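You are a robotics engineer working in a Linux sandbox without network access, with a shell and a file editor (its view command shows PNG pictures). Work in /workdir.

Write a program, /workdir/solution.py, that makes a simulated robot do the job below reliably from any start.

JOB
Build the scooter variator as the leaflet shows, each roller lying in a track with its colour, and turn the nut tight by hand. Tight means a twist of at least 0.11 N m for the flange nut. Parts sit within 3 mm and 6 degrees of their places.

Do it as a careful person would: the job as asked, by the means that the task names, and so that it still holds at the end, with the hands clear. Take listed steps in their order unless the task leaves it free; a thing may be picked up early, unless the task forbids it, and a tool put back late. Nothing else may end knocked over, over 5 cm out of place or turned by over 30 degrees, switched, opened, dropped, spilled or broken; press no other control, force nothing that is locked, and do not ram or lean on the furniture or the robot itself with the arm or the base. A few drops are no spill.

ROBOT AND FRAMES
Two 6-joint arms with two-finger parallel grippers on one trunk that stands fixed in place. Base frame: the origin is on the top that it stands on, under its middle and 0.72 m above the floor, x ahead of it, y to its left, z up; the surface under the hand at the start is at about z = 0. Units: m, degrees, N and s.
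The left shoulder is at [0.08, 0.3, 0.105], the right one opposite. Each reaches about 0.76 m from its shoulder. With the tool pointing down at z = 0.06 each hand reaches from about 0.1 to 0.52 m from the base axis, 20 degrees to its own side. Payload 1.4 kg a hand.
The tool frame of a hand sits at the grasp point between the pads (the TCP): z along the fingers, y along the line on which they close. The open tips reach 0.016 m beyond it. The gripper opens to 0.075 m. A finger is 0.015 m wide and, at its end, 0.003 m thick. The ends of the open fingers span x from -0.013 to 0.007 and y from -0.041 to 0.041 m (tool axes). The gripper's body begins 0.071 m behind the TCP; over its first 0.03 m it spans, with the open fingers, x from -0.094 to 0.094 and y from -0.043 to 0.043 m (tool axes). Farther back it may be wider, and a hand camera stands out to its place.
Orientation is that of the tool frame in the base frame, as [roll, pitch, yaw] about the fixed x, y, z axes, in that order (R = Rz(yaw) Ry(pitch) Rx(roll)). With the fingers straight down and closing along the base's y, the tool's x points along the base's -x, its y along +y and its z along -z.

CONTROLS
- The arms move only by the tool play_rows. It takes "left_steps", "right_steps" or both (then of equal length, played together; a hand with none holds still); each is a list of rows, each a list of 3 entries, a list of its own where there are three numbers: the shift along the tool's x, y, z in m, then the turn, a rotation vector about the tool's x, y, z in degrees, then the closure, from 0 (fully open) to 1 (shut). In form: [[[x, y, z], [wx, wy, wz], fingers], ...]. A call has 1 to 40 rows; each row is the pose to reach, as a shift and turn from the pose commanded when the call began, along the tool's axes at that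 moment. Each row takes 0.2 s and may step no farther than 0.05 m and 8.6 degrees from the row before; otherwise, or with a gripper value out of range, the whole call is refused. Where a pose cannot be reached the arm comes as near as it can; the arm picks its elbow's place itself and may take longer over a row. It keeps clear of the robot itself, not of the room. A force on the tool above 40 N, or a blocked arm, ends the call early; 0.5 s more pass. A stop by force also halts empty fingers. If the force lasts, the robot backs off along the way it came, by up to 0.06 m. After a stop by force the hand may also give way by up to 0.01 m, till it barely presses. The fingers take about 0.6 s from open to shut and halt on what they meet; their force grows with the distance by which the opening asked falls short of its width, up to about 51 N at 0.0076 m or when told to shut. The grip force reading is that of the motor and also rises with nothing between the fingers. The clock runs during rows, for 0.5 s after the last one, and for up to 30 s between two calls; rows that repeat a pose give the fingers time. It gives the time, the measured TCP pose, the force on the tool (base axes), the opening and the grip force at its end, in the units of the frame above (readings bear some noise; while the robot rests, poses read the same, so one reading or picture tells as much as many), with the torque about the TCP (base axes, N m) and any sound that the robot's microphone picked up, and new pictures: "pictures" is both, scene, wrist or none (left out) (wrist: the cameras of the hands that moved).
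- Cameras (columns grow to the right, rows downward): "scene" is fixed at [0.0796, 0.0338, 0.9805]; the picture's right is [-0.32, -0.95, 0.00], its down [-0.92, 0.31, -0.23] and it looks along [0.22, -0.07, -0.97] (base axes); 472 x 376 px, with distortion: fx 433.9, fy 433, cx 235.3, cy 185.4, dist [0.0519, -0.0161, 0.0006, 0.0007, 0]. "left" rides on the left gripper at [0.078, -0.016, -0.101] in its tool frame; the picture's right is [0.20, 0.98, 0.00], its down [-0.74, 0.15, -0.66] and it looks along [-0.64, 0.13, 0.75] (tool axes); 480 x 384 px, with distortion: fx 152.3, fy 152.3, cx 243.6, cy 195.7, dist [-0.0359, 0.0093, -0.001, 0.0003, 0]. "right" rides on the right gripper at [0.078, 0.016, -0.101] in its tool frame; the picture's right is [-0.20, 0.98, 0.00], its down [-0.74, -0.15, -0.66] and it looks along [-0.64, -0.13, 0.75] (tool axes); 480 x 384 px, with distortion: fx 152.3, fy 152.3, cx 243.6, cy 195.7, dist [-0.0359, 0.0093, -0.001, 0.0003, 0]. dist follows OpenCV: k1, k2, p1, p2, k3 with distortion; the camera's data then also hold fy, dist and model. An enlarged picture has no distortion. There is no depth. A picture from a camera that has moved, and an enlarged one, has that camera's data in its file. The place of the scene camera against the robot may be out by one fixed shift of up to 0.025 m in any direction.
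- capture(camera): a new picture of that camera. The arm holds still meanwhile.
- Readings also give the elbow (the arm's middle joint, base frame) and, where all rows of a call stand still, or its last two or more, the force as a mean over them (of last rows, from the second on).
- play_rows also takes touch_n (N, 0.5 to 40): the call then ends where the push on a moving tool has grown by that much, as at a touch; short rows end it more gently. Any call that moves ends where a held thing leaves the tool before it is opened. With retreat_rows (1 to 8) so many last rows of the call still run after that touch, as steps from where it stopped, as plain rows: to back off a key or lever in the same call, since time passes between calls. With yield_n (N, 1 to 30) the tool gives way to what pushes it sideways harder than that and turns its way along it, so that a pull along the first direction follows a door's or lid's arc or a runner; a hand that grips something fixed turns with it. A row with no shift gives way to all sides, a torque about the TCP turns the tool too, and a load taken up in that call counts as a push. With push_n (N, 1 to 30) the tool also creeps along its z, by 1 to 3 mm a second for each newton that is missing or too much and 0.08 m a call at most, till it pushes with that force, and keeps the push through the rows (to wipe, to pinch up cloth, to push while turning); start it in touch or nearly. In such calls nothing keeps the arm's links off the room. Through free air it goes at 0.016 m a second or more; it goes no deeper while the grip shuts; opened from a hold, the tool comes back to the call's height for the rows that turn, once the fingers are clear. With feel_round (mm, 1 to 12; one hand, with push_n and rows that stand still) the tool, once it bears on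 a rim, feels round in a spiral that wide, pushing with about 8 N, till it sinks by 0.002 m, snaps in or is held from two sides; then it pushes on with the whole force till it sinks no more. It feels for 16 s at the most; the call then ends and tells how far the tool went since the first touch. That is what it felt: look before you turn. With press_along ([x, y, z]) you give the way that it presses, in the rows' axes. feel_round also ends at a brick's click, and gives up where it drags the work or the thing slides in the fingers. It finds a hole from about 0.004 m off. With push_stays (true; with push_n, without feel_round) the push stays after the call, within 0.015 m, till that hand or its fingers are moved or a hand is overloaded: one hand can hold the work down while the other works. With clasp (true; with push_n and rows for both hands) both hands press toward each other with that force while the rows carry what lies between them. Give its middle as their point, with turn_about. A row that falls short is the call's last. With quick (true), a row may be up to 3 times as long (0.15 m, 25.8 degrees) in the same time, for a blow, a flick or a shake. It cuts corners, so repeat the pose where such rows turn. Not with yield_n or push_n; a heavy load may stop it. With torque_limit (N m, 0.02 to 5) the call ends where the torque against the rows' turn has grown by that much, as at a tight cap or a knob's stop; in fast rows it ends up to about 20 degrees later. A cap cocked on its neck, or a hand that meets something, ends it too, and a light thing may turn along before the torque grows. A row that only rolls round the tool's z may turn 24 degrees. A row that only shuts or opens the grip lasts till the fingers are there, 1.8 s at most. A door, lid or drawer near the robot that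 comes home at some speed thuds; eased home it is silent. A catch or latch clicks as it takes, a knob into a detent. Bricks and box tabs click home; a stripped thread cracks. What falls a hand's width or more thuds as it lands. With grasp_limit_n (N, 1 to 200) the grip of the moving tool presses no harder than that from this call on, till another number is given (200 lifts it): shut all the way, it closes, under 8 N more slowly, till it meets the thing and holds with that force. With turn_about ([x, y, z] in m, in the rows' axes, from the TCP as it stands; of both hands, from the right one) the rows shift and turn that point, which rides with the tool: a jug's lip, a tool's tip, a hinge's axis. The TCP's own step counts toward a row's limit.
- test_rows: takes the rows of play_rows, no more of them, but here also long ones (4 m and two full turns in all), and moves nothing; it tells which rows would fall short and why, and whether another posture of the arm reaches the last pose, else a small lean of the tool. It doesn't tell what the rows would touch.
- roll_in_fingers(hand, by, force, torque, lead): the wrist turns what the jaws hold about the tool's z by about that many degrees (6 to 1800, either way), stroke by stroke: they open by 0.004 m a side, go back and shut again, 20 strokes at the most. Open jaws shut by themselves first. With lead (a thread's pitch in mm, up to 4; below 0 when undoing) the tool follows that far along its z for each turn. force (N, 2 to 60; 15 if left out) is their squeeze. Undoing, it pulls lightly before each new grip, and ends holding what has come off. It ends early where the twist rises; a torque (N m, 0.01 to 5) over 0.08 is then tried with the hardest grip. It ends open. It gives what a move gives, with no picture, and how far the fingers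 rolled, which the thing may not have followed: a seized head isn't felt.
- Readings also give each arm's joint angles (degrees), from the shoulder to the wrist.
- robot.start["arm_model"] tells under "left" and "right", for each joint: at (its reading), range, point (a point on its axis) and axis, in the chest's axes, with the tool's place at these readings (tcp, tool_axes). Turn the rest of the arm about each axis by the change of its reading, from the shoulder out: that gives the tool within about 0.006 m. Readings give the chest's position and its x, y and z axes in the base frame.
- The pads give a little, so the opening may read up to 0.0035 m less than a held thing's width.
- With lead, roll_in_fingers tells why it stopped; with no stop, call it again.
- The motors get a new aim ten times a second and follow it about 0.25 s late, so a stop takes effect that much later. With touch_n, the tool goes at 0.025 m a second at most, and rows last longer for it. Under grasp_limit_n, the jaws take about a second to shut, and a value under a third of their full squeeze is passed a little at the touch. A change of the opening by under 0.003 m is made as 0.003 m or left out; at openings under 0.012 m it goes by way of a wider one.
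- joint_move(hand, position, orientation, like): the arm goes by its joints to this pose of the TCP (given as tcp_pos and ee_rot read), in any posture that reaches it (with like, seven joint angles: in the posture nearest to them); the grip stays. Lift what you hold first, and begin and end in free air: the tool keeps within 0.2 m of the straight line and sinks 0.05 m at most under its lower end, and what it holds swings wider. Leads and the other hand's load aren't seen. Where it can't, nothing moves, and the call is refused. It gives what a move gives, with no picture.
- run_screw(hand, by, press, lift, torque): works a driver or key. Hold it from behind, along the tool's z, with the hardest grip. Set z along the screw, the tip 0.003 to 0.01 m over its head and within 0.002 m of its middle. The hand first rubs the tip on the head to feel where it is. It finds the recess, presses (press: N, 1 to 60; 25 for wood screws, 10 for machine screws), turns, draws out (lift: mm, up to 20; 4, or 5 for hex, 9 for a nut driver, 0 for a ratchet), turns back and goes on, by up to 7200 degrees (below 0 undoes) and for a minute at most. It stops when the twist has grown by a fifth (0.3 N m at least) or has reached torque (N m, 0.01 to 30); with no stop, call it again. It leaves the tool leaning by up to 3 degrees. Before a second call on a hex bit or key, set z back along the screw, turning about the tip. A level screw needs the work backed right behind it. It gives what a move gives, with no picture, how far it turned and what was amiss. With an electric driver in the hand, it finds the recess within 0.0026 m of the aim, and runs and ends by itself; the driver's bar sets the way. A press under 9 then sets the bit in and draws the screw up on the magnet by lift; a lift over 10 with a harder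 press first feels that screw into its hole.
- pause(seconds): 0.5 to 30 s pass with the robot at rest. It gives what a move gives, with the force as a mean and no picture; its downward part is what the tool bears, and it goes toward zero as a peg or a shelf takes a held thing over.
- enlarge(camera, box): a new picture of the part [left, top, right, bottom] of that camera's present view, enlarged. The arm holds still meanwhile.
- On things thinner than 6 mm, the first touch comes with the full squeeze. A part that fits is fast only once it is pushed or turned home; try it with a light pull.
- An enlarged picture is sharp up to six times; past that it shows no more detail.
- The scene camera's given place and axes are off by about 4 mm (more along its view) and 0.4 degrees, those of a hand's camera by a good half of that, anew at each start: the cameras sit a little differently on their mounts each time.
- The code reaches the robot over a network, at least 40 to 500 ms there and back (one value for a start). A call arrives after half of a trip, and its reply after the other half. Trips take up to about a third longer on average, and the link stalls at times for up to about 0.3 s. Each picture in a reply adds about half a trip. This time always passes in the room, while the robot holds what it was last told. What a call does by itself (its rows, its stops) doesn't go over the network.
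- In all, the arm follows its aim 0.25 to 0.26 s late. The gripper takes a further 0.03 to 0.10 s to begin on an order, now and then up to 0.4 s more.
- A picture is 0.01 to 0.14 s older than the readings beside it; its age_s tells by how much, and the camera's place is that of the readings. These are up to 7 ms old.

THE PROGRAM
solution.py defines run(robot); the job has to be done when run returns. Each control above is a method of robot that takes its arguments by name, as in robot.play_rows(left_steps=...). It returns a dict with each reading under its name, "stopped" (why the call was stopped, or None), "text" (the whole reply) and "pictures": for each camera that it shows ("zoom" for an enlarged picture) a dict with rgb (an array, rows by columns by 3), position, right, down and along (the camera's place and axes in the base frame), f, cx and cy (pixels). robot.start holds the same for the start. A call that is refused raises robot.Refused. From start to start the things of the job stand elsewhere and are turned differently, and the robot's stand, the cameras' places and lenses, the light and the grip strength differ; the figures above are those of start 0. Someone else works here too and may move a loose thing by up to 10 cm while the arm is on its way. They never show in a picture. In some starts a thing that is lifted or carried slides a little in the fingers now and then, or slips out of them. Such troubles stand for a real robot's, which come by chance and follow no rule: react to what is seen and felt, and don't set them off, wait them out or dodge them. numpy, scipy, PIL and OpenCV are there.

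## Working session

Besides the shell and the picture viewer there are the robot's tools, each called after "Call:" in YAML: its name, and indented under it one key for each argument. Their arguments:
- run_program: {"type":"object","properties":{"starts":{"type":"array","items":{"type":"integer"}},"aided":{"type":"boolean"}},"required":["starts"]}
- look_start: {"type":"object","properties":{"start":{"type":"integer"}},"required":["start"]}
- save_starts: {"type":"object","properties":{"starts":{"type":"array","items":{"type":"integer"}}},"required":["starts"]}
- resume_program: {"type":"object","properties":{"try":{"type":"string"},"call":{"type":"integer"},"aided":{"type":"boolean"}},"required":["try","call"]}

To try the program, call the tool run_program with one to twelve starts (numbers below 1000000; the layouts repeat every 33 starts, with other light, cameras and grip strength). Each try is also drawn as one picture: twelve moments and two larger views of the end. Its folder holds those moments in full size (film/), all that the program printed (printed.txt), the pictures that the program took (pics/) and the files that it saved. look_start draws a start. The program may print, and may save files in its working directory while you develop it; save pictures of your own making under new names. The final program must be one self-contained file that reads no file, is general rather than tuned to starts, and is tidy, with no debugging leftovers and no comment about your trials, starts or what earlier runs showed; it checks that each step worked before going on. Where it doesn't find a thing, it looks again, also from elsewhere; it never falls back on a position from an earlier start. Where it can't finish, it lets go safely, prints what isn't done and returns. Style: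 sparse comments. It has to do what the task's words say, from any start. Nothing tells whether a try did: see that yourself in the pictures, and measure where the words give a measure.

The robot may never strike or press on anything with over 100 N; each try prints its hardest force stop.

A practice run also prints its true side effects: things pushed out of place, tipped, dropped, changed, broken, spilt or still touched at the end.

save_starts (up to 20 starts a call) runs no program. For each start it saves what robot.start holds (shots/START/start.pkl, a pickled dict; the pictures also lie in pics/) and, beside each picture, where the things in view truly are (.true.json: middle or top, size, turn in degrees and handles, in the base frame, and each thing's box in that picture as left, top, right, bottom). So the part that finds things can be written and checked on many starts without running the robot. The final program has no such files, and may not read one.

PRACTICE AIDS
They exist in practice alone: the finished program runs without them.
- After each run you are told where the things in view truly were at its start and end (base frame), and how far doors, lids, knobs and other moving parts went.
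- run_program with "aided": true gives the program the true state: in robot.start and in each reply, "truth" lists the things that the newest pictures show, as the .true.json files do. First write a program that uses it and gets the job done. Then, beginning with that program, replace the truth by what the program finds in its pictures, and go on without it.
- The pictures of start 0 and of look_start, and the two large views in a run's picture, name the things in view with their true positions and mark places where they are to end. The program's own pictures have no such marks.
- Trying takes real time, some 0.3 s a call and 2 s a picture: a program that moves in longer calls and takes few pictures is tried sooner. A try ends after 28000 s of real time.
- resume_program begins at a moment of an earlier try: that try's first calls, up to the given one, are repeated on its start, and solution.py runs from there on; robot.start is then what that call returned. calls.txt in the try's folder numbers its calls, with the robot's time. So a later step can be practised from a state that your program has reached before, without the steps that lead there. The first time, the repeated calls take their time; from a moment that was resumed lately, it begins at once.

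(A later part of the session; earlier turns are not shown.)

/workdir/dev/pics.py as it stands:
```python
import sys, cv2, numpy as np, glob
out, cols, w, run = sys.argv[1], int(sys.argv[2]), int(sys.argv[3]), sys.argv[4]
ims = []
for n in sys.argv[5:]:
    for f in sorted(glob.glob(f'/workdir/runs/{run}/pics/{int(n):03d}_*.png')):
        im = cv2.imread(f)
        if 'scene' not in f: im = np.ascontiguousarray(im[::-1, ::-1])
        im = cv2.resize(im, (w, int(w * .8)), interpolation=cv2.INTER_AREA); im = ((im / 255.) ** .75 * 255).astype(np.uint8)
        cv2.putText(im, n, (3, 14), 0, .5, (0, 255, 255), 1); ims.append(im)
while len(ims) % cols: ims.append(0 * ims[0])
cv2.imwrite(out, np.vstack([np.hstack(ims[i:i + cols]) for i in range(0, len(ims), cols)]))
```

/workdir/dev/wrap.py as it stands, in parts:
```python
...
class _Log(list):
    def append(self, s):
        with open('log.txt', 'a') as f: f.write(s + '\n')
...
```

View /workdir/view/z.png

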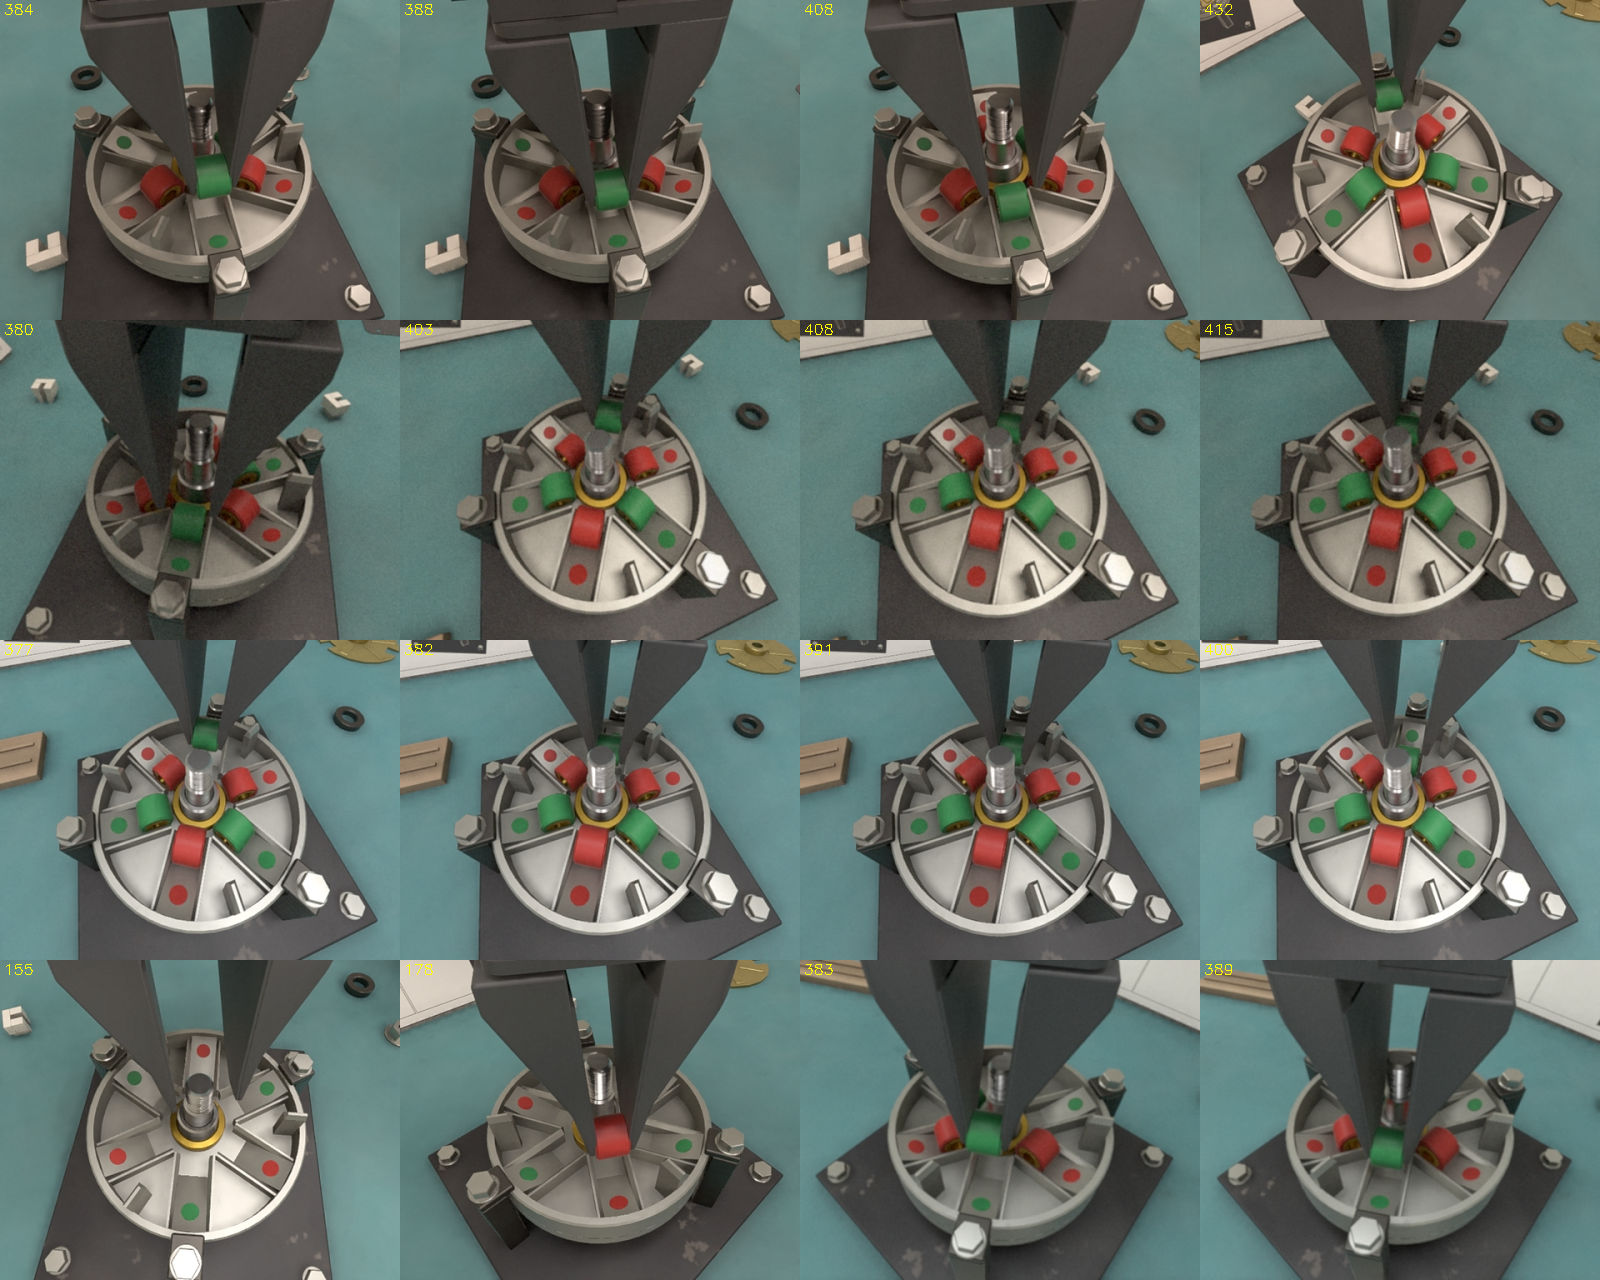

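```bash
cd /workdir && for p in "590 184" "590 471" "590 669" "591 126" "588 449"; do set -- $p; ls runs/072_start$1/pics | grep png | sort -n | awk -F_ -v n=$2 '$1+0<=n' | tail -4 | tr '\n' ' '; echo; done; ls runs/072_start593/pics | grep -v zoom | grep png | sort -n | tr '\n' ' '
python - <<'E'
import cv2,numpy as np,subprocess,glob,os
rows=[]
for s,n in ((590,184),(590,471),(590,669),(591,126),(588,449)):
    run=f'072_start{s}'; ns=sorted(int(os.path.basename(f).split('_')[0]) for f in glob.glob(f'runs/{run}/pics/*.png')); ns=[k for k in ns if k<=n][-4:]
    subprocess.run(['python','dev/pics.py','/tmp/r.png','4','400',run,*map(str,ns)]); rows.append(cv2.imread('/tmp/r.png'))
cv2.imwrite('view/z.png',np.vstack(rows))
E
```

```text
176_zoom.png 177_zoom.png 181_zoom.png 184_scene.png 
463_zoom.png 464_zoom.png 467_zoom.png 471_scene.png 
661_zoom.png 662_zoom.png 665_zoom.png 669_scene.png 
117_zoom.png 118_zoom.png 122_zoom.png 126_scene.png 
431_zoom.png 433_zoom.png 445_zoom.png 449_scene.png 
000_left.png 000_right.png 000_scene.png 022_scene.png 026_right.png 033_left.png 057_right.png 077_scene.png 092_right.png 652_scene.png 
```

View /workdir/view/z.png

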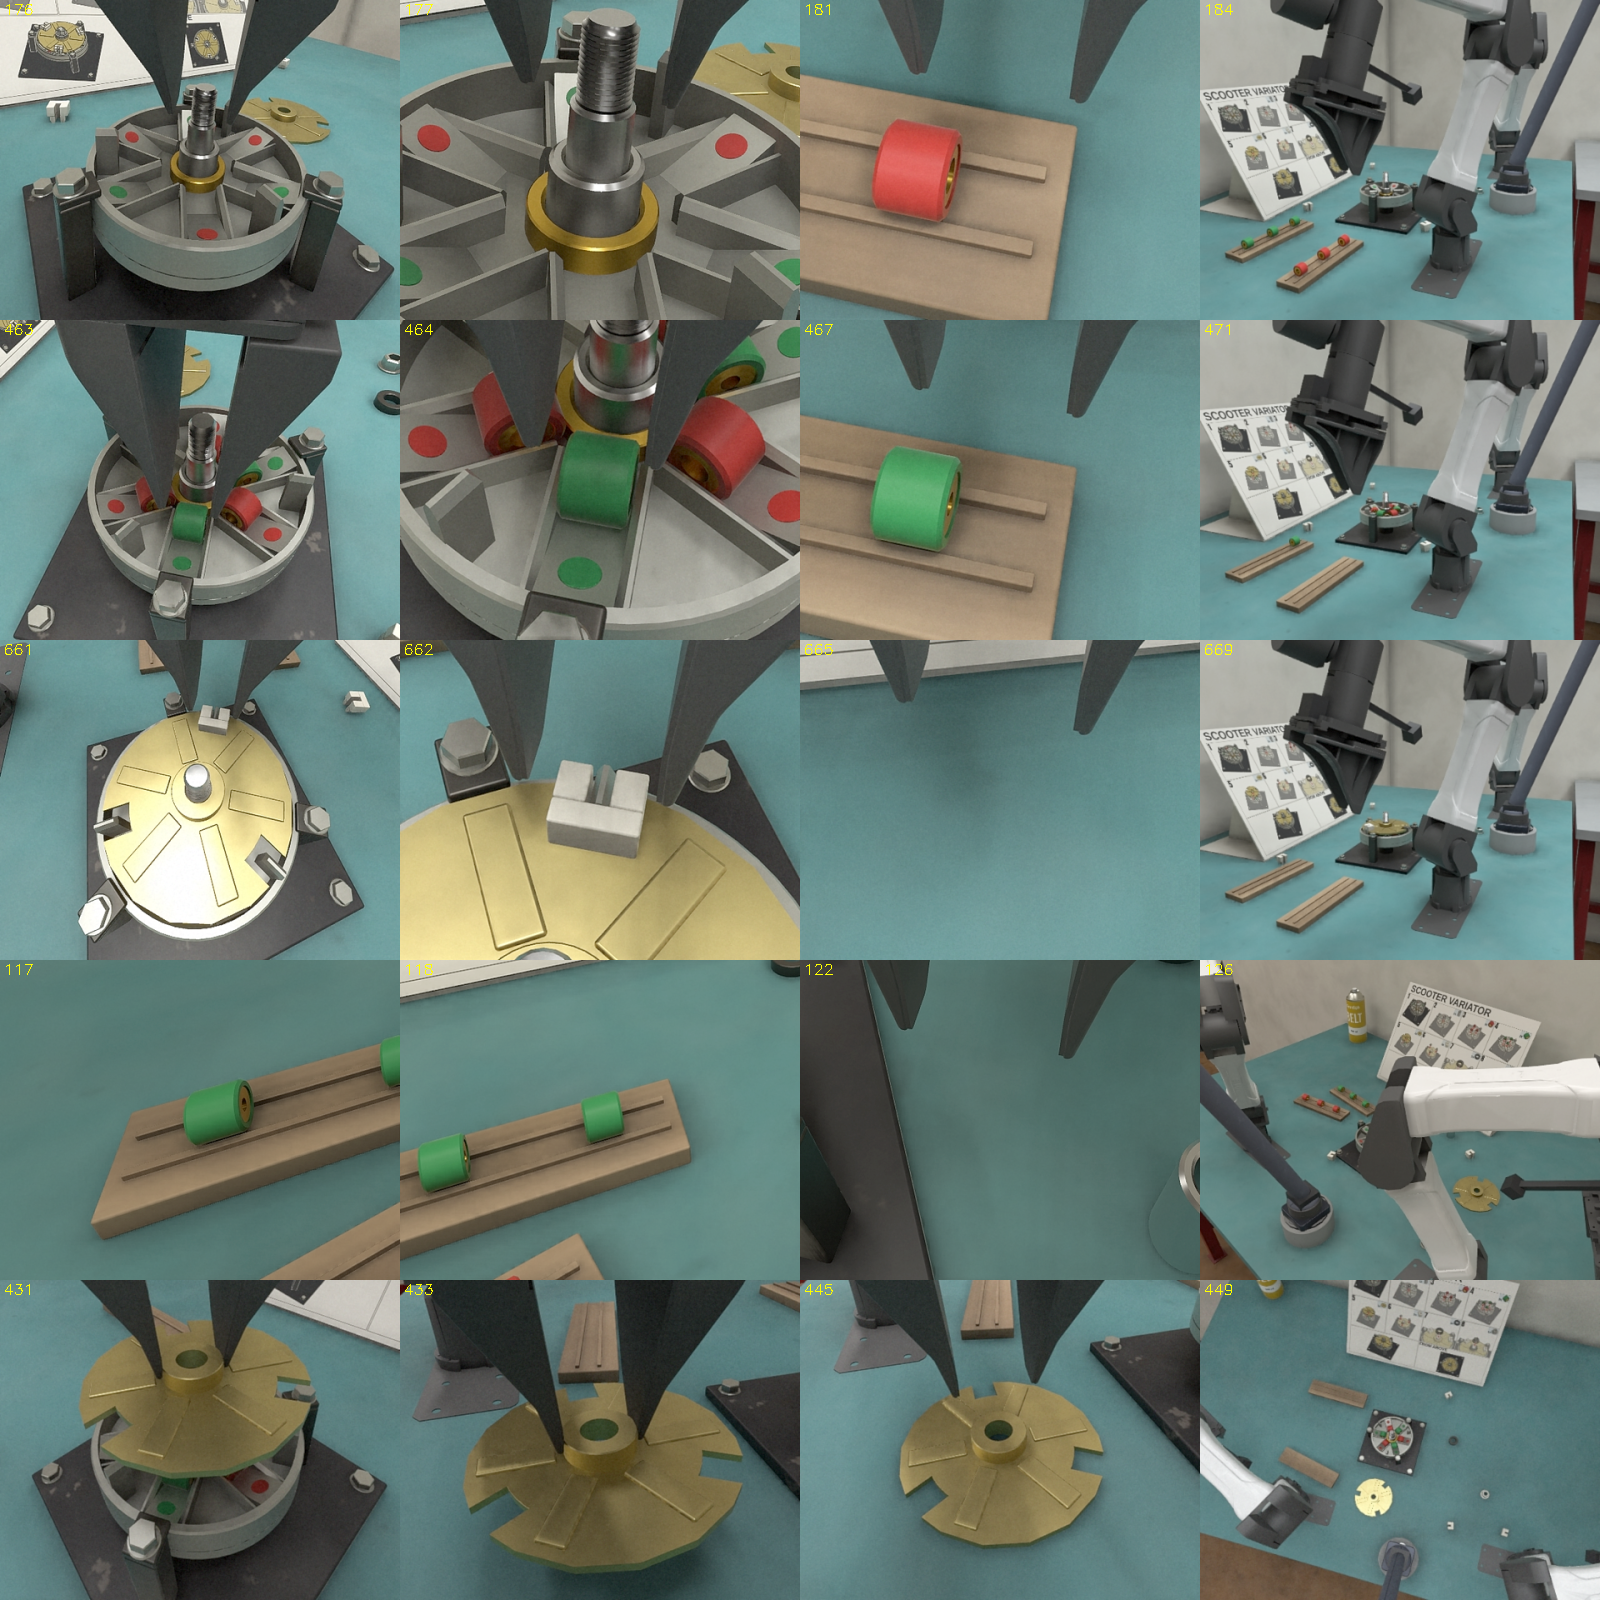

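Call:
run_program:
  starts: [594,595,597,598,599,600,601,602,603,604,605]

```text
start 594: the program ran to its end; ended at 1103 s after 894 calls; force stops 0; side effects: none; picture: runs/073_start594/film.png
truly, at the start (base frame, m): long steel sleeve middle [0.471, -0.087, 0.019], turned -13.0 degrees; red roller middle [0.264, 0.239, 0.019], turned -172.0 degrees; red roller middle [0.271, 0.184, 0.019], turned -172.0 degrees; red roller middle [0.279, 0.13, 0.019], turned -172.0 degrees; green roller middle [0.375, 0.282, 0.019], turned -161.0 degrees; green roller middle [0.392, 0.23, 0.019], turned -161.0 degrees; green roller middle [0.41, 0.178, 0.019], turned -161.0 degrees; notched ramp plate middle [0.375, -0.215, 0.006], turned -62.0 degrees; white slide piece middle [0.147, -0.196, 0.009], turned 174.0 degrees; white slide piece middle [0.282, -0.248, 0.009], turned -9.0 degrees; white slide piece middle [0.364, -0.331, 0.009], turned 41.0 degrees; short black spacer middle [0.108, -0.102, 0.004], turned -96.0 degrees; flange nut middle [0.168, -0.154, 0.006], turned -143.0 degrees; grooved roller strip middle [0.392, 0.23, 0.006], turned -71.0 degrees; grooved roller strip middle [0.271, 0.184, 0.006], turned -82.0 degrees; belt spray can middle [0.675, 0.5, 0.095], turned -65.0 degrees
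truly, at the end (base frame, m): long steel sleeve middle [0.295, 0.0, 0.043], turned 0.0 degrees; red roller middle [0.316, 0.012, 0.053], turned 30.0 degrees; red roller middle [0.274, 0.012, 0.053], turned 150.0 degrees; red roller middle [0.295, -0.025, 0.053], turned -89.0 degrees; green roller middle [0.274, -0.012, 0.053], turned -150.0 degrees; green roller middle [0.295, 0.024, 0.053], turned -90.0 degrees; green roller middle [0.316, -0.012, 0.053], turned -28.0 degrees; notched ramp plate middle [0.295, 0.0, 0.068], turned 149.0 degrees; white slide piece middle [0.253, 0.0, 0.067], turned 180.0 degrees; white slide piece middle [0.316, -0.037, 0.067], turned -60.0 degrees; white slide piece middle [0.316, 0.036, 0.067], turned 60.0 degrees; short black spacer middle [0.295, 0.0, 0.078], turned 83.0 degrees; flange nut middle [0.295, 0.0, 0.088], turned 90.0 degrees; grooved roller strip middle [0.271, 0.184, 0.006], turned -82.0 degrees; grooved roller strip middle [0.392, 0.23, 0.006], turned -71.0 degrees
The variator is built and its nut is tight.

start 595: the program ran to its end; ended at 1279 s after 846 calls; force stops 0; side effects: none; picture: runs/073_start595/film.png
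truly, at the start (base frame, m): long steel sleeve middle [0.484, 0.056, 0.019], turned 44.0 degrees; red roller middle [0.161, 0.315, 0.019], turned -177.0 degrees; red roller middle [0.164, 0.26, 0.019], turned -177.0 degrees; red roller middle [0.167, 0.206, 0.019], turned -177.0 degrees; green roller middle [0.336, 0.281, 0.019], turned -152.0 degrees; green roller middle [0.362, 0.232, 0.019], turned -152.0 degrees; green roller middle [0.389, 0.184, 0.019], turned -152.0 degrees; notched ramp plate middle [0.323, -0.174, 0.006], turned -77.0 degrees; white slide piece middle [0.48, 0.139, 0.009], turned 59.0 degrees; white slide piece middle [0.448, 0.013, 0.009], turned 59.0 degrees; white slide piece middle [0.401, 0.117, 0.009], turned -154.0 degrees; short black spacer middle [0.232, -0.301, 0.004], turned -97.0 degrees; flange nut middle [0.102, -0.022, 0.006], turned -133.0 degrees; grooved roller strip middle [0.362, 0.232, 0.006], turned -62.0 degrees; grooved roller strip middle [0.164, 0.26, 0.006], turned -87.0 degrees; leaflet middle [0.619, 0.005, 0.133], turned -88.0 degrees
truly, at the end (base frame, m): long steel sleeve middle [0.295, 0.05, 0.043], turned 28.0 degrees; red roller middle [0.274, 0.062, 0.053], turned -30.0 degrees; red roller middle [0.317, 0.062, 0.053], turned -150.0 degrees; green roller middle [0.274, 0.038, 0.053], turned -151.0 degrees; green roller middle [0.295, 0.075, 0.053], turned -90.0 degrees; green roller middle [0.315, 0.038, 0.053], turned -30.0 degrees; notched ramp plate middle [0.295, 0.05, 0.068], turned -90.0 degrees; white slide piece middle [0.253, 0.05, 0.067], turned 180.0 degrees; white slide piece middle [0.316, 0.014, 0.067], turned -60.0 degrees; white slide piece middle [0.316, 0.086, 0.067], turned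 60.0 degrees; short black spacer middle [0.295, 0.05, 0.078], turned -143.0 degrees; flange nut middle [0.295, 0.05, 0.088], turned -89.0 degrees; grooved roller strip middle [0.164, 0.26, 0.006], turned -87.0 degrees; grooved roller strip middle [0.362, 0.232, 0.006], turned -62.0 degrees
The variator is built and its nut is tight.

start 597: the program ran to its end; ended at 1279 s after 919 calls; force stops 0; side effects: none; picture: runs/073_start597/film.png
truly, at the start (base frame, m): long steel sleeve middle [0.262, -0.176, 0.019], turned 141.0 degrees; red roller middle [0.258, 0.214, 0.019], turned 146.0 degrees; red roller middle [0.227, 0.168, 0.019], turned 146.0 degrees; red roller middle [0.197, 0.123, 0.019], turned 146.0 degrees; green roller middle [0.429, 0.17, 0.019], turned 176.0 degrees; green roller middle [0.426, 0.115, 0.019], turned 176.0 degrees; green roller middle [0.422, 0.06, 0.019], turned 176.0 degrees; notched ramp plate middle [0.342, -0.273, 0.006], turned 98.0 degrees; white slide piece middle [0.138, -0.127, 0.009], turned -83.0 degrees; white slide piece middle [0.405, -0.065, 0.009], turned 27.0 degrees; white slide piece middle [0.435, -0.022, 0.009], turned 49.0 degrees; short black spacer middle [0.185, 0.044, 0.004], turned 96.0 degrees; flange nut middle [0.375, -0.117, 0.006], turned 68.0 degrees; grooved roller strip middle [0.426, 0.115, 0.006], turned -94.0 degrees; grooved roller strip middle [0.227, 0.169, 0.006], turned -124.0 degrees; leaflet middle [0.605, -0.027, 0.133], turned -87.0 degrees
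truly, at the end (base frame, m): long steel sleeve middle [0.295, 0.0, 0.043], turned 110.0 degrees; red roller middle [0.295, -0.024, 0.053], turned -91.0 degrees; red roller middle [0.316, 0.012, 0.053], turned 31.0 degrees; red roller middle [0.274, 0.012, 0.053], turned 150.0 degrees; green roller middle [0.295, 0.024, 0.053], turned 90.0 degrees; green roller middle [0.274, -0.012, 0.053], turned -151.0 degrees; green roller middle [0.316, -0.013, 0.053], turned -30.0 degrees; notched ramp plate middle [0.295, 0.0, 0.068], turned 30.0 degrees; white slide piece middle [0.316, -0.037, 0.067], turned -60.0 degrees; white slide piece middle [0.317, 0.037, 0.067], turned 60.0 degrees; white slide piece middle [0.253, 0.0, 0.067], turned -180.0 degrees; short black spacer middle [0.295, 0.0, 0.078], turned 94.0 degrees; flange nut middle [0.295, 0.0, 0.088], turned -91.0 degrees; grooved roller strip middle [0.227, 0.169, 0.006], turned -124.0 degrees
Setback: the nut is not where it was
The variator is built and its nut is tight.

start 598: the program ran to its end; ended at 1566 s after 925 calls; force stops 0; side effects: none; picture: runs/073_start598/film.png
truly, at the start (base frame, m): long steel sleeve middle [0.093, 0.168, 0.019], turned -42.0 degrees; red roller middle [0.298, 0.309, 0.019], turned -177.0 degrees; red roller middle [0.301, 0.254, 0.019], turned -177.0 degrees; red roller middle [0.304, 0.199, 0.019], turned -177.0 degrees; green roller middle [0.389, 0.202, 0.019], turned -159.0 degrees; green roller middle [0.409, 0.151, 0.019], turned -159.0 degrees; green roller middle [0.429, 0.099, 0.019], turned -159.0 degrees; notched ramp plate middle [0.422, -0.292, 0.006], turned -43.0 degrees; white slide piece middle [0.342, -0.092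, 0.009], turned -25.0 degrees; white slide piece middle [0.382, -0.068, 0.009], turned -24.0 degrees; white slide piece middle [0.2, 0.146, 0.009], turned -84.0 degrees; short black spacer middle [0.15, -0.114, 0.004], turned -132.0 degrees; flange nut middle [0.231, -0.328, 0.006], turned 34.0 degrees; grooved roller strip middle [0.301, 0.254, 0.006], turned -87.0 degrees; grooved roller strip middle [0.409, 0.15, 0.006], turned -69.0 degrees; leaflet middle [0.614, 0.068, 0.133], turned -92.0 degrees
truly, at the end (base frame, m): long steel sleeve middle [0.295, 0.05, 0.043], turned 63.0 degrees; red roller middle [0.317, 0.062, 0.053], turned -150.0 degrees; red roller middle [0.274, 0.062, 0.053], turned 150.0 degrees; red roller middle [0.295, 0.026, 0.053], turned -90.0 degrees; green roller middle [0.275, 0.038, 0.053], turned -150.0 degrees; green roller middle [0.295, 0.075, 0.053], turned -90.0 degrees; green roller middle [0.316, 0.038, 0.053], turned -30.0 degrees; notched ramp plate middle [0.295, 0.05, 0.068], turned 149.0 degrees; white slide piece middle [0.316, 0.014, 0.067], turned -60.0 degrees; white slide piece middle [0.253, 0.05, 0.067], turned 180.0 degrees; white slide piece middle [0.316, 0.086, 0.067], turned 59.0 degrees; short black spacer middle [0.295, 0.05, 0.078], turned 106.0 degrees; flange nut middle [0.295, 0.05, 0.088], turned 89.0 degrees; grooved roller strip middle [0.301, 0.254, 0.006], turned -87.0 degrees
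The variator is built and its nut is tight.

start 599: the program ran to its end; ended at 1442 s after 956 calls; force stops 0; side effects: none; picture: runs/073_start599/film.png
truly, at the start (base frame, m): long steel sleeve middle [0.217, -0.033, 0.019], turned 23.0 degrees; red roller middle [0.223, 0.358, 0.019], turned -147.0 degrees; red roller middle [0.253, 0.312, 0.019], turned -147.0 degrees; red roller middle [0.283, 0.266, 0.019], turned -147.0 degrees; green roller middle [0.385, 0.369, 0.019], turned 179.0 degrees; green roller middle [0.384, 0.314, 0.019], turned 179.0 degrees; green roller middle [0.382, 0.259, 0.019], turned 179.0 degrees; notched ramp plate middle [0.445, -0.114, 0.006], turned -115.0 degrees; white slide piece middle [0.264, 0.011, 0.009], turned -73.0 degrees; white slide piece middle [0.479, 0.166, 0.009], turned 20.0 degrees; white slide piece middle [0.239, -0.294, 0.009], turned -166.0 degrees; short black spacer middle [0.249, -0.163, 0.004], turned -42.0 degrees; flange nut middle [0.471, 0.017, 0.006], turned -130.0 degrees; grooved roller strip middle [0.383, 0.314, 0.006], turned -91.0 degrees; grooved roller strip middle [0.253, 0.312, 0.006], turned -57.0 degrees; leaflet middle [0.624, 0.1, 0.133], turned -90.0 degrees
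truly, at the end (base frame, m): long steel sleeve middle [0.295, 0.1, 0.043], turned -156.0 degrees; red roller middle [0.295, 0.075, 0.053], turned -89.0 degrees; red roller middle [0.316, 0.112, 0.053], turned -150.0 degrees; red roller middle [0.274, 0.112, 0.053], turned 150.0 degrees; green roller middle [0.316, 0.088, 0.053], turned -31.0 degrees; green roller middle [0.274, 0.088, 0.053], turned 30.0 degrees; green roller middle [0.295, 0.124, 0.053], turned -91.0 degrees; notched ramp plate middle [0.295, 0.1, 0.068], turned -90.0 degrees; white slide piece middle [0.316, 0.136, 0.067], turned 60.0 degrees; white slide piece middle [0.316, 0.063, 0.067], turned -61.0 degrees; white slide piece middle [0.253, 0.1, 0.067], turned 180.0 degrees; short black spacer middle [0.295, 0.1, 0.078], turned -45.0 degrees; flange nut middle [0.295, 0.1, 0.088], turned -150.0 degrees; grooved roller strip middle [0.253, 0.312, 0.006], turned -57.0 degrees; grooved roller strip middle [0.383, 0.314, 0.006], turned -91.0 degrees
Setback: the fixture can't be made out
Setback: the sleeve did not stay where it was put
The variator is built and its nut is tight.

start 600: the program ran to its end; ended at 1371 s after 947 calls; force stops 0; side effects: none; picture: runs/073_start600/film.png
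truly, at the start (base frame, m): long steel sleeve middle [0.24, 0.126, 0.019], turned 51.0 degrees; red roller middle [0.188, 0.3, 0.019], turned -175.0 degrees; red roller middle [0.193, 0.246, 0.019], turned -175.0 degrees; red roller middle [0.198, 0.191, 0.019], turned -175.0 degrees; green roller middle [0.406, 0.259, 0.019], turned -173.0 degrees; green roller middle [0.413, 0.205, 0.019], turned -173.0 degrees; green roller middle [0.42, 0.15, 0.019], turned -173.0 degrees; notched ramp plate middle [0.352, -0.374, 0.006], turned 65.0 degrees; white slide piece middle [0.412, 0.032, 0.009], turned -88.0 degrees; white slide piece middle [0.298, -0.264, 0.009], turned 32.0 degrees; grooved roller strip middle [0.413, 0.205, 0.006], turned -83.0 degrees; grooved roller strip middle [0.193, 0.246, 0.006], turned -85.0 degrees; leaflet middle [0.576, 0.025, 0.133], turned -87.0 degrees; belt spray can middle [0.675, 0.5, 0.095], turned -65.0 degrees
truly, at the end (base frame, m): red roller middle [0.295, -0.024, 0.053], turned -88.0 degrees; green roller middle [0.274, -0.013, 0.053], turned 30.0 degrees; green roller middle [0.295, 0.024, 0.053], turned 90.0 degrees; green roller middle [0.316, -0.012, 0.053], turned 151.0 degrees; notched ramp plate middle [0.295, 0.0, 0.068], turned 29.0 degrees; white slide piece middle [0.316, 0.036, 0.067], turned 60.0 degrees; white slide piece middle [0.316, -0.036, 0.067], turned -60.0 degrees; short black spacer middle [0.295, 0.0, 0.078], turned 150.0 degrees; flange nut middle [0.295, 0.0, 0.088], turned -151.0 degrees; grooved roller strip middle [0.192, 0.246, 0.006], turned -85.0 degrees; grooved roller strip middle [0.413, 0.205, 0.006], turned -83.0 degrees
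The variator is built and its nut is tight.

start 601: the program ran to its end; ended at 1196 s after 871 calls; force stops 0; side effects: none; picture: runs/073_start601/film.png
truly, at the start (base frame, m): long steel sleeve middle [0.255, -0.253, 0.019], turned 118.0 degrees; red roller middle [0.147, 0.19, 0.019], turned -176.0 degrees; red roller middle [0.151, 0.136, 0.019], turned -176.0 degrees; red roller middle [0.154, 0.081, 0.019], turned -176.0 degrees; green roller middle [0.382, 0.308, 0.019], turned -173.0 degrees; green roller middle [0.389, 0.253, 0.019], turned -173.0 degrees; green roller middle [0.396, 0.198, 0.019], turned -173.0 degrees; notched ramp plate middle [0.431, -0.347, 0.006], turned 72.0 degrees; white slide piece middle [0.337, -0.318, 0.009], turned 20.0 degrees; white slide piece middle [0.105, -0.19, 0.009], turned -167.0 degrees; white slide piece middle [0.162, -0.332, 0.009], turned -88.0 degrees; short black spacer middle [0.413, -0.116, 0.004], turned -96.0 degrees; flange nut middle [0.323, -0.123, 0.006], turned -121.0 degrees; grooved roller strip middle [0.389, 0.253, 0.006], turned -83.0 degrees; grooved roller strip middle [0.15, 0.136, 0.006], turned -86.0 degrees; leaflet middle [0.576, 0.019, 0.133], turned -83.0 degrees
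truly, at the end (base frame, m): long steel sleeve middle [0.295, 0.0, 0.043], turned 147.0 degrees; red roller middle [0.295, -0.024, 0.053], turned -90.0 degrees; red roller middle [0.273, 0.012, 0.053], turned 150.0 degrees; red roller middle [0.316, 0.012, 0.053], turned 30.0 degrees; green roller middle [0.274, -0.013, 0.053], turned 30.0 degrees; green roller middle [0.295, 0.024, 0.053], turned 90.0 degrees; green roller middle [0.315, -0.012, 0.053], turned -30.0 degrees; notched ramp plate middle [0.295, 0.0, 0.068], turned 149.0 degrees; white slide piece middle [0.316, -0.036, 0.067], turned -61.0 degrees; white slide piece middle [0.316, 0.036, 0.067], turned 60.0 degrees; white slide piece middle [0.253, 0.0, 0.067], turned 180.0 degrees; short black spacer middle [0.295, 0.0, 0.078], turned 142.0 degrees; flange nut middle [0.295, 0.0, 0.088], turned -150.0 degrees; grooved roller strip middle [0.389, 0.253, 0.006], turned -83.0 degrees; grooved roller strip middle [0.15, 0.136, 0.006], turned -87.0 degrees
Setback: the right arm can't get there
The variator is built and its nut is tight.

start 602: the program ran to its end; ended at 1080 s after 854 calls; force stops 0; side effects: none; picture: runs/073_start602/film.png
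truly, at the start (base frame, m): long steel sleeve middle [0.414, 0.096, 0.019], turned 171.0 degrees; red roller middle [0.223, 0.329, 0.019], turned 165.0 degrees; red roller middle [0.209, 0.275, 0.019], turned 165.0 degrees; red roller middle [0.195, 0.222, 0.019], turned 165.0 degrees; green roller middle [0.367, 0.334, 0.019], turned 168.0 degrees; green roller middle [0.355, 0.28, 0.019], turned 168.0 degrees; green roller middle [0.344, 0.226, 0.019], turned 168.0 degrees; notched ramp plate middle [0.256, -0.178, 0.006], turned -147.0 degrees; white slide piece middle [0.206, 0.028, 0.009], turned 121.0 degrees; white slide piece middle [0.115, 0.072, 0.009], turned -27.0 degrees; white slide piece middle [0.429, 0.136, 0.009], turned -146.0 degrees; short black spacer middle [0.161, -0.037, 0.004], turned 2.0 degrees; flange nut middle [0.277, -0.329, 0.006], turned 124.0 degrees; grooved roller strip middle [0.355, 0.28, 0.006], turned -102.0 degrees; grooved roller strip middle [0.208, 0.275, 0.006], turned -105.0 degrees; leaflet middle [0.602, 0.062, 0.133], turned -91.0 degrees
truly, at the end (base frame, m): long steel sleeve middle [0.295, 0.05, 0.043], turned -69.0 degrees; red roller middle [0.274, 0.062, 0.053], turned 150.0 degrees; red roller middle [0.295, 0.025, 0.053], turned -90.0 degrees; red roller middle [0.316, 0.062, 0.053], turned 30.0 degrees; green roller middle [0.315, 0.038, 0.053], turned -30.0 degrees; green roller middle [0.295, 0.074, 0.053], turned 90.0 degrees; green roller middle [0.274, 0.038, 0.053], turned -150.0 degrees; notched ramp plate middle [0.295, 0.05, 0.068], turned 30.0 degrees; white slide piece middle [0.316, 0.013, 0.067], turned -60.0 degrees; white slide piece middle [0.316, 0.086, 0.067], turned 60.0 degrees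; white slide piece middle [0.253, 0.05, 0.067], turned 179.0 degrees; short black spacer middle [0.295, 0.05, 0.078], turned -135.0 degrees; flange nut middle [0.295, 0.05, 0.088], turned -30.0 degrees; grooved roller strip middle [0.208, 0.275, 0.006], turned -105.0 degrees; grooved roller strip middle [0.355, 0.28, 0.006], turned -102.0 degrees
The variator is built and its nut is tight.

start 603: the program ran to its end; ended at 1237 s after 938 calls; force stops 0; side effects: none; picture: runs/073_start603/film.png
truly, at the start (base frame, m): long steel sleeve middle [0.336, -0.316, 0.019], turned -17.0 degrees; red roller middle [0.14, 0.142, 0.019], turned 179.0 degrees; green roller middle [0.404, 0.29, 0.019], turned -165.0 degrees; green roller middle [0.418, 0.237, 0.019], turned -165.0 degrees; green roller middle [0.432, 0.183, 0.019], turned -165.0 degrees; notched ramp plate middle [0.024, -0.134, 0.006], turned -69.0 degrees; white slide piece middle [0.203, 0.036, 0.009], turned 99.0 degrees; white slide piece middle [0.399, -0.247, 0.009], turned -151.0 degrees; white slide piece middle [0.267, -0.254, 0.009], turned 34.0 degrees; short black spacer middle [0.428, 0.031, 0.004], turned 101.0 degrees; flange nut middle [0.186, -0.153, 0.006], turned -32.0 degrees; grooved roller strip middle [0.418, 0.236, 0.006], turned -75.0 degrees; grooved roller strip middle [0.141, 0.197, 0.006], turned -91.0 degrees; leaflet middle [0.607, 0.029, 0.133], turned -88.0 degrees; belt spray can middle [0.675, 0.5, 0.095], turned -65.0 degrees
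truly, at the end (base frame, m): long steel sleeve middle [0.295, 0.0, 0.043], turned 27.0 degrees; red roller middle [0.295, -0.024, 0.053], turned -89.0 degrees; red roller middle [0.273, 0.012, 0.053], turned 150.0 degrees; red roller middle [0.316, 0.012, 0.053], turned 30.0 degrees; green roller middle [0.274, -0.011, 0.053], turned -150.0 degrees; green roller middle [0.295, 0.024, 0.053], turned -90.0 degrees; green roller middle [0.315, -0.012, 0.053], turned -31.0 degrees; notched ramp plate middle [0.295, 0.0, 0.068], turned 30.0 degrees; white slide piece middle [0.316, 0.036, 0.067], turned 60.0 degrees; white slide piece middle [0.252, 0.0, 0.067], turned 180.0 degrees; white slide piece middle [0.316, -0.036, 0.067], turned -61.0 degrees; short black spacer middle [0.295, 0.0, 0.078], turned 100.0 degrees; flange nut middle [0.295, 0.0, 0.088], turned -150.0 degrees; grooved roller strip middle [0.141, 0.197, 0.006], turned -91.0 degrees; grooved roller strip middle [0.418, 0.236, 0.006], turned -75.0 degrees
The variator is built and its nut is tight.

start 604: the program ran to its end; ended at 1274 s after 868 calls; force stops 0; side effects: none; picture: runs/073_start604/film.png
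truly, at the start (base frame, m): long steel sleeve middle [0.279, -0.457, 0.019], turned -56.0 degrees; red roller middle [0.1, 0.029, 0.019], turned -140.0 degrees; red roller middle [0.135, -0.014, 0.019], turned -140.0 degrees; red roller middle [0.17, -0.056, 0.019], turned -140.0 degrees; green roller middle [0.358, 0.12, 0.019], turned -178.0 degrees; green roller middle [0.36, 0.065, 0.019], turned -178.0 degrees; green roller middle [0.361, 0.01, 0.019], turned -178.0 degrees; notched ramp plate middle [0.443, -0.139, 0.006], turned -2.0 degrees; white slide piece middle [0.168, -0.24, 0.009], turned 87.0 degrees; white slide piece middle [0.28, -0.543, 0.009], turned -123.0 degrees; white slide piece middle [0.356, -0.524, 0.009], turned -160.0 degrees; short black spacer middle [0.333, -0.397, 0.004], turned -116.0 degrees; flange nut middle [0.267, -0.6, 0.006], turned 34.0 degrees; leaflet middle [0.618, -0.179, 0.133], turned -90.0 degrees; grooved roller strip middle [0.359, 0.065, 0.006], turned -88.0 degrees; belt spray can middle [0.675, 0.3, 0.095], turned -65.0 degrees
truly, at the end (base frame, m): long steel sleeve middle [0.295, -0.2, 0.043], turned 2.0 degrees; red roller middle [0.316, -0.188, 0.053], turned 29.0 degrees; red roller middle [0.275, -0.188, 0.053], turned 151.0 degrees; red roller middle [0.295, -0.224, 0.053], turned -87.0 degrees; green roller middle [0.315, -0.212, 0.053], turned 150.0 degrees; green roller middle [0.295, -0.175, 0.053], turned 90.0 degrees; green roller middle [0.275, -0.212, 0.053], turned -151.0 degrees; notched ramp plate middle [0.295, -0.2, 0.068], turned 149.0 degrees; white slide piece middle [0.316, -0.164, 0.067], turned 60.0 degrees; white slide piece middle [0.316, -0.237, 0.067], turned -60.0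 degrees; white slide piece middle [0.251, -0.2, 0.067], turned -180.0 degrees; short black spacer middle [0.295, -0.2, 0.078], turned -72.0 degrees; flange nut middle [0.295, -0.2, 0.088], turned 87.0 degrees
The variator is built and its nut is tight.

start 605: the program ran to its end; ended at 1048 s after 856 calls; force stops 0; side effects: none; picture: runs/073_start605/film.png
truly, at the start (base frame, m): long steel sleeve middle [0.207, -0.208, 0.019], turned -178.0 degrees; red roller middle [0.22, 0.103, 0.019], turned 160.0 degrees; red roller middle [0.2, 0.051, 0.019], turned 160.0 degrees; red roller middle [0.181, 0.0, 0.019], turned 160.0 degrees; green roller middle [0.399, 0.102, 0.019], turned -162.0 degrees; green roller middle [0.417, 0.049, 0.019], turned -162.0 degrees; green roller middle [0.434, -0.003, 0.019], turned -162.0 degrees; notched ramp plate middle [0.34, -0.39, 0.006], turned 82.0 degrees; white slide piece middle [0.201, -0.354, 0.009], turned 68.0 degrees; white slide piece middle [0.386, -0.291, 0.009], turned 31.0 degrees; white slide piece middle [0.145, -0.181, 0.009], turned 156.0 degrees; short black spacer middle [0.394, -0.227, 0.004], turned -124.0 degrees; grooved roller strip middle [0.416, 0.049, 0.006], turned -72.0 degrees; leaflet middle [0.618, -0.115, 0.133], turned -90.0 degrees; belt spray can middle [0.675, 0.4, 0.095], turned -65.0 degrees; grooved roller strip middle [0.2, 0.051, 0.006], turned -110.0 degrees
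truly, at the end (base frame, m): red roller middle [0.315, -0.088, 0.053], turned 31.0 degrees; red roller middle [0.295, -0.124, 0.053], turned -90.0 degrees; red roller middle [0.274, -0.088, 0.053], turned 150.0 degrees; green roller middle [0.295, -0.076, 0.053], turned -89.0 degrees; green roller middle [0.316, -0.112, 0.053], turned -30.0 degrees; green roller middle [0.274, -0.112, 0.053], turned -150.0 degrees; notched ramp plate middle [0.295, -0.1, 0.068], turned -90.0 degrees; white slide piece middle [0.317, -0.063, 0.067], turned 60.0 degrees; white slide piece middle [0.316, -0.136, 0.067], turned -61.0 degrees; white slide piece middle [0.253, -0.1, 0.067], turned 180.0 degrees; short black spacer middle [0.295, -0.1, 0.078], turned -81.0 degrees; flange nut middle [0.295, -0.1, 0.088], turned 150.0 degrees
The variator is built and its nut is tight.
```

```bash
cd /workdir; python dev/overfix.py view/h.png 073_start595 0.295 0.05 0 1 1 | cut -c1-330; python dev/overfix.py view/h.png 073_start600 0.295 0.0 0 1 1 | cut -c1-560;  python dev/overfix.py view/h.png 073_start605 0.295 -0.1 0 1 1 | cut -c1-160; for s in 599 601; do ls runs/073_start$s/pics | grep -v zoom | grep png | sort -n | tr '\n' ' '; echo; done; ls runs/073_start599/pics | grep png | sort -n | sed 's/_zoom.png//' | head -75 | tr '\n' ' '
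```

```text
81 ['032', '036', '043', '046', '049', '051', '061', '064', '066', '069', '071', '074', '115', '123', '147', '169', '177', '180', '189', '212', '223', '231', '256', '266', '276', '299', '305', '310', '320', '343', '350', '354', '367', '377', '400', '406', '413', '434', '435', '440', '441', '447', '448', '476', '477', '501', '511
79 ['042', '045', '048', '050', '053', '055', '064', '067', '072', '075', '100', '189', '200', '223', '248', '255', '264', '286', '296', '305', '326', '336', '339', '347', '374', '383', '390', '400', '424', '427', '446', '451', '461', '484', '496', '503', '526', '527', '533', '534', '563', '564', '584', '591', '615', '636', '639', '663', '689', '693', '700', '725', '748', '756', '776', '797', '805', '809', '812', '831', '833', '838', '845', '855', '864', '874', '882', '891', '899', '908', '917', '925', '932', '942', '951', '959', '970', '978', '987']
74 ['027', '036', '039', '041', '046', '054', '058', '061', '063', '066', '068', '071', '120', '137', '144', '169', '192', '197', '214', '237', '250', '269', '2
000_left.png 000_right.png 000_scene.png 022_scene.png 026_right.png 034_right.png 043_right.png 050_left.png 072_right.png 092_scene.png 109_right.png 155_scene.png 198_right.png 
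000_left.png 000_right.png 000_scene.png 022_scene.png 026_right.png 033_left.png 055_right.png 076_scene.png 594_scene.png 
000_left.png 000_right.png 000_scene.png 006 008 014 016 022_scene.png 023 026_right.png 027 028 030 031 034_right.png 036 037 038 040 043_right.png 044 049 050_left.png 053 056 058 061 063 066 071 072_right.png 074 077 079 082 084 087 091 092_scene.png 093 094 095 096 097 098 099 100 101 102 103 104 105 106 109_right.png 110 116 119 131 133 135 136 139 152 155_scene.png 156 157 159 160 165 166 171 172 173 174 179 
```

```bash
cd /workdir && python - <<'E'
import cv2,numpy as np,subprocess,glob,os
rows=[]
for run,ns in (('073_start595',[400,434]),('073_start600',[223,484,639,663]),('073_start605',[169,192]),('073_start599',[116,119,131,133,135,136,139,152])):
    for n in ns:
        subprocess.run(['python','dev/pics.py','/tmp/r.png','1','400',run,str(n)]); rows.append(cv2.imread('/tmp/r.png'))
cv2.imwrite('view/z.png',np.vstack([np.hstack(rows[i:i+4]) for i in range(0,16,4)]))
E
ls runs/073_start601/pics | grep png | sort -n | awk -F_ '$1+0<=594' | tail -8 | tr '\n' ' '
```

```text
553_zoom.png 554_zoom.png 559_zoom.png 560_zoom.png 584_zoom.png 585_zoom.png 588_zoom.png 594_scene.png 
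```

View /workdir/view/z.png

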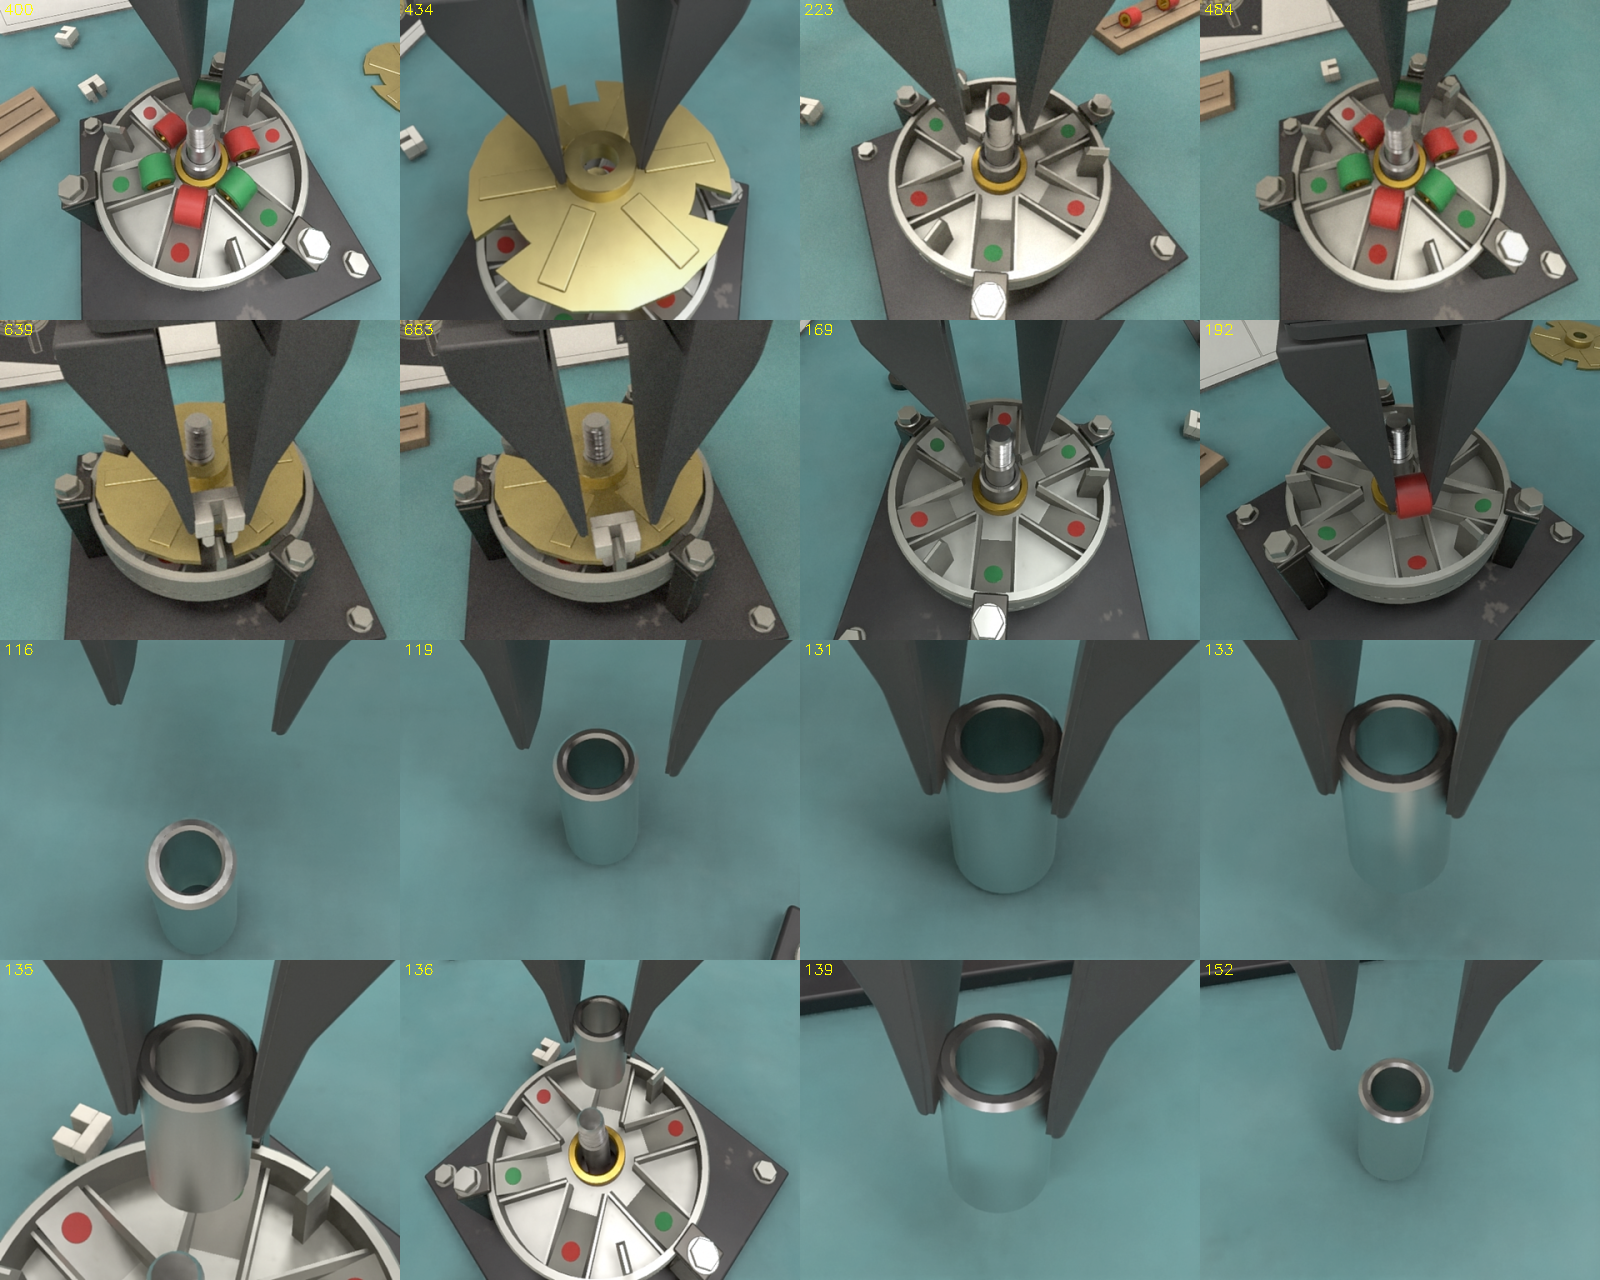

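Call:
save_starts:
  starts: [599,588,590,591,601,613,597,585,586,587,589,592,593,594,595,598,600,602,603,604]

```text
shots/599: start.pkl, pics/000_scene.true.json, pics/000_right.true.json, pics/000_left.true.json
shots/588: start.pkl, pics/000_scene.true.json, pics/000_right.true.json, pics/000_left.true.json
shots/590: start.pkl, pics/000_scene.true.json, pics/000_right.true.json, pics/000_left.true.json
shots/591: start.pkl, pics/000_scene.true.json, pics/000_right.true.json, pics/000_left.true.json
shots/601: start.pkl, pics/000_scene.true.json, pics/000_right.true.json, pics/000_left.true.json
shots/613: start.pkl, pics/000_scene.true.json, pics/000_right.true.json, pics/000_left.true.json
shots/597: start.pkl, pics/000_scene.true.json, pics/000_right.true.json, pics/000_left.true.json
shots/585: start.pkl, pics/000_scene.true.json, pics/000_right.true.json, pics/000_left.true.json
shots/586: start.pkl, pics/000_scene.true.json, pics/000_right.true.json, pics/000_left.true.json
shots/587: start.pkl, pics/000_scene.true.json, pics/000_right.true.json, pics/000_left.true.json
shots/589: start.pkl, pics/000_scene.true.json, pics/000_right.true.json, pics/000_left.true.json
shots/592: start.pkl, pics/000_scene.true.json, pics/000_right.true.json, pics/000_left.true.json
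shots/593: start.pkl, pics/000_scene.true.json, pics/000_right.true.json, pics/000_left.true.json
shots/594: start.pkl, pics/000_scene.true.json, pics/000_right.true.json, pics/000_left.true.json
shots/595: start.pkl, pics/000_scene.true.json, pics/000_right.true.json, pics/000_left.true.json
shots/598: start.pkl, pics/000_scene.true.json, pics/000_right.true.json, pics/000_left.true.json
shots/600: start.pkl, pics/000_scene.true.json, pics/000_right.true.json, pics/000_left.true.json
shots/602: start.pkl, pics/000_scene.true.json, pics/000_right.true.json, pics/000_left.true.json
shots/603: start.pkl, pics/000_scene.true.json, pics/000_right.true.json, pics/000_left.true.json
shots/604: start.pkl, pics/000_scene.true.json, pics/000_right.true.json, pics/000_left.true.json
```

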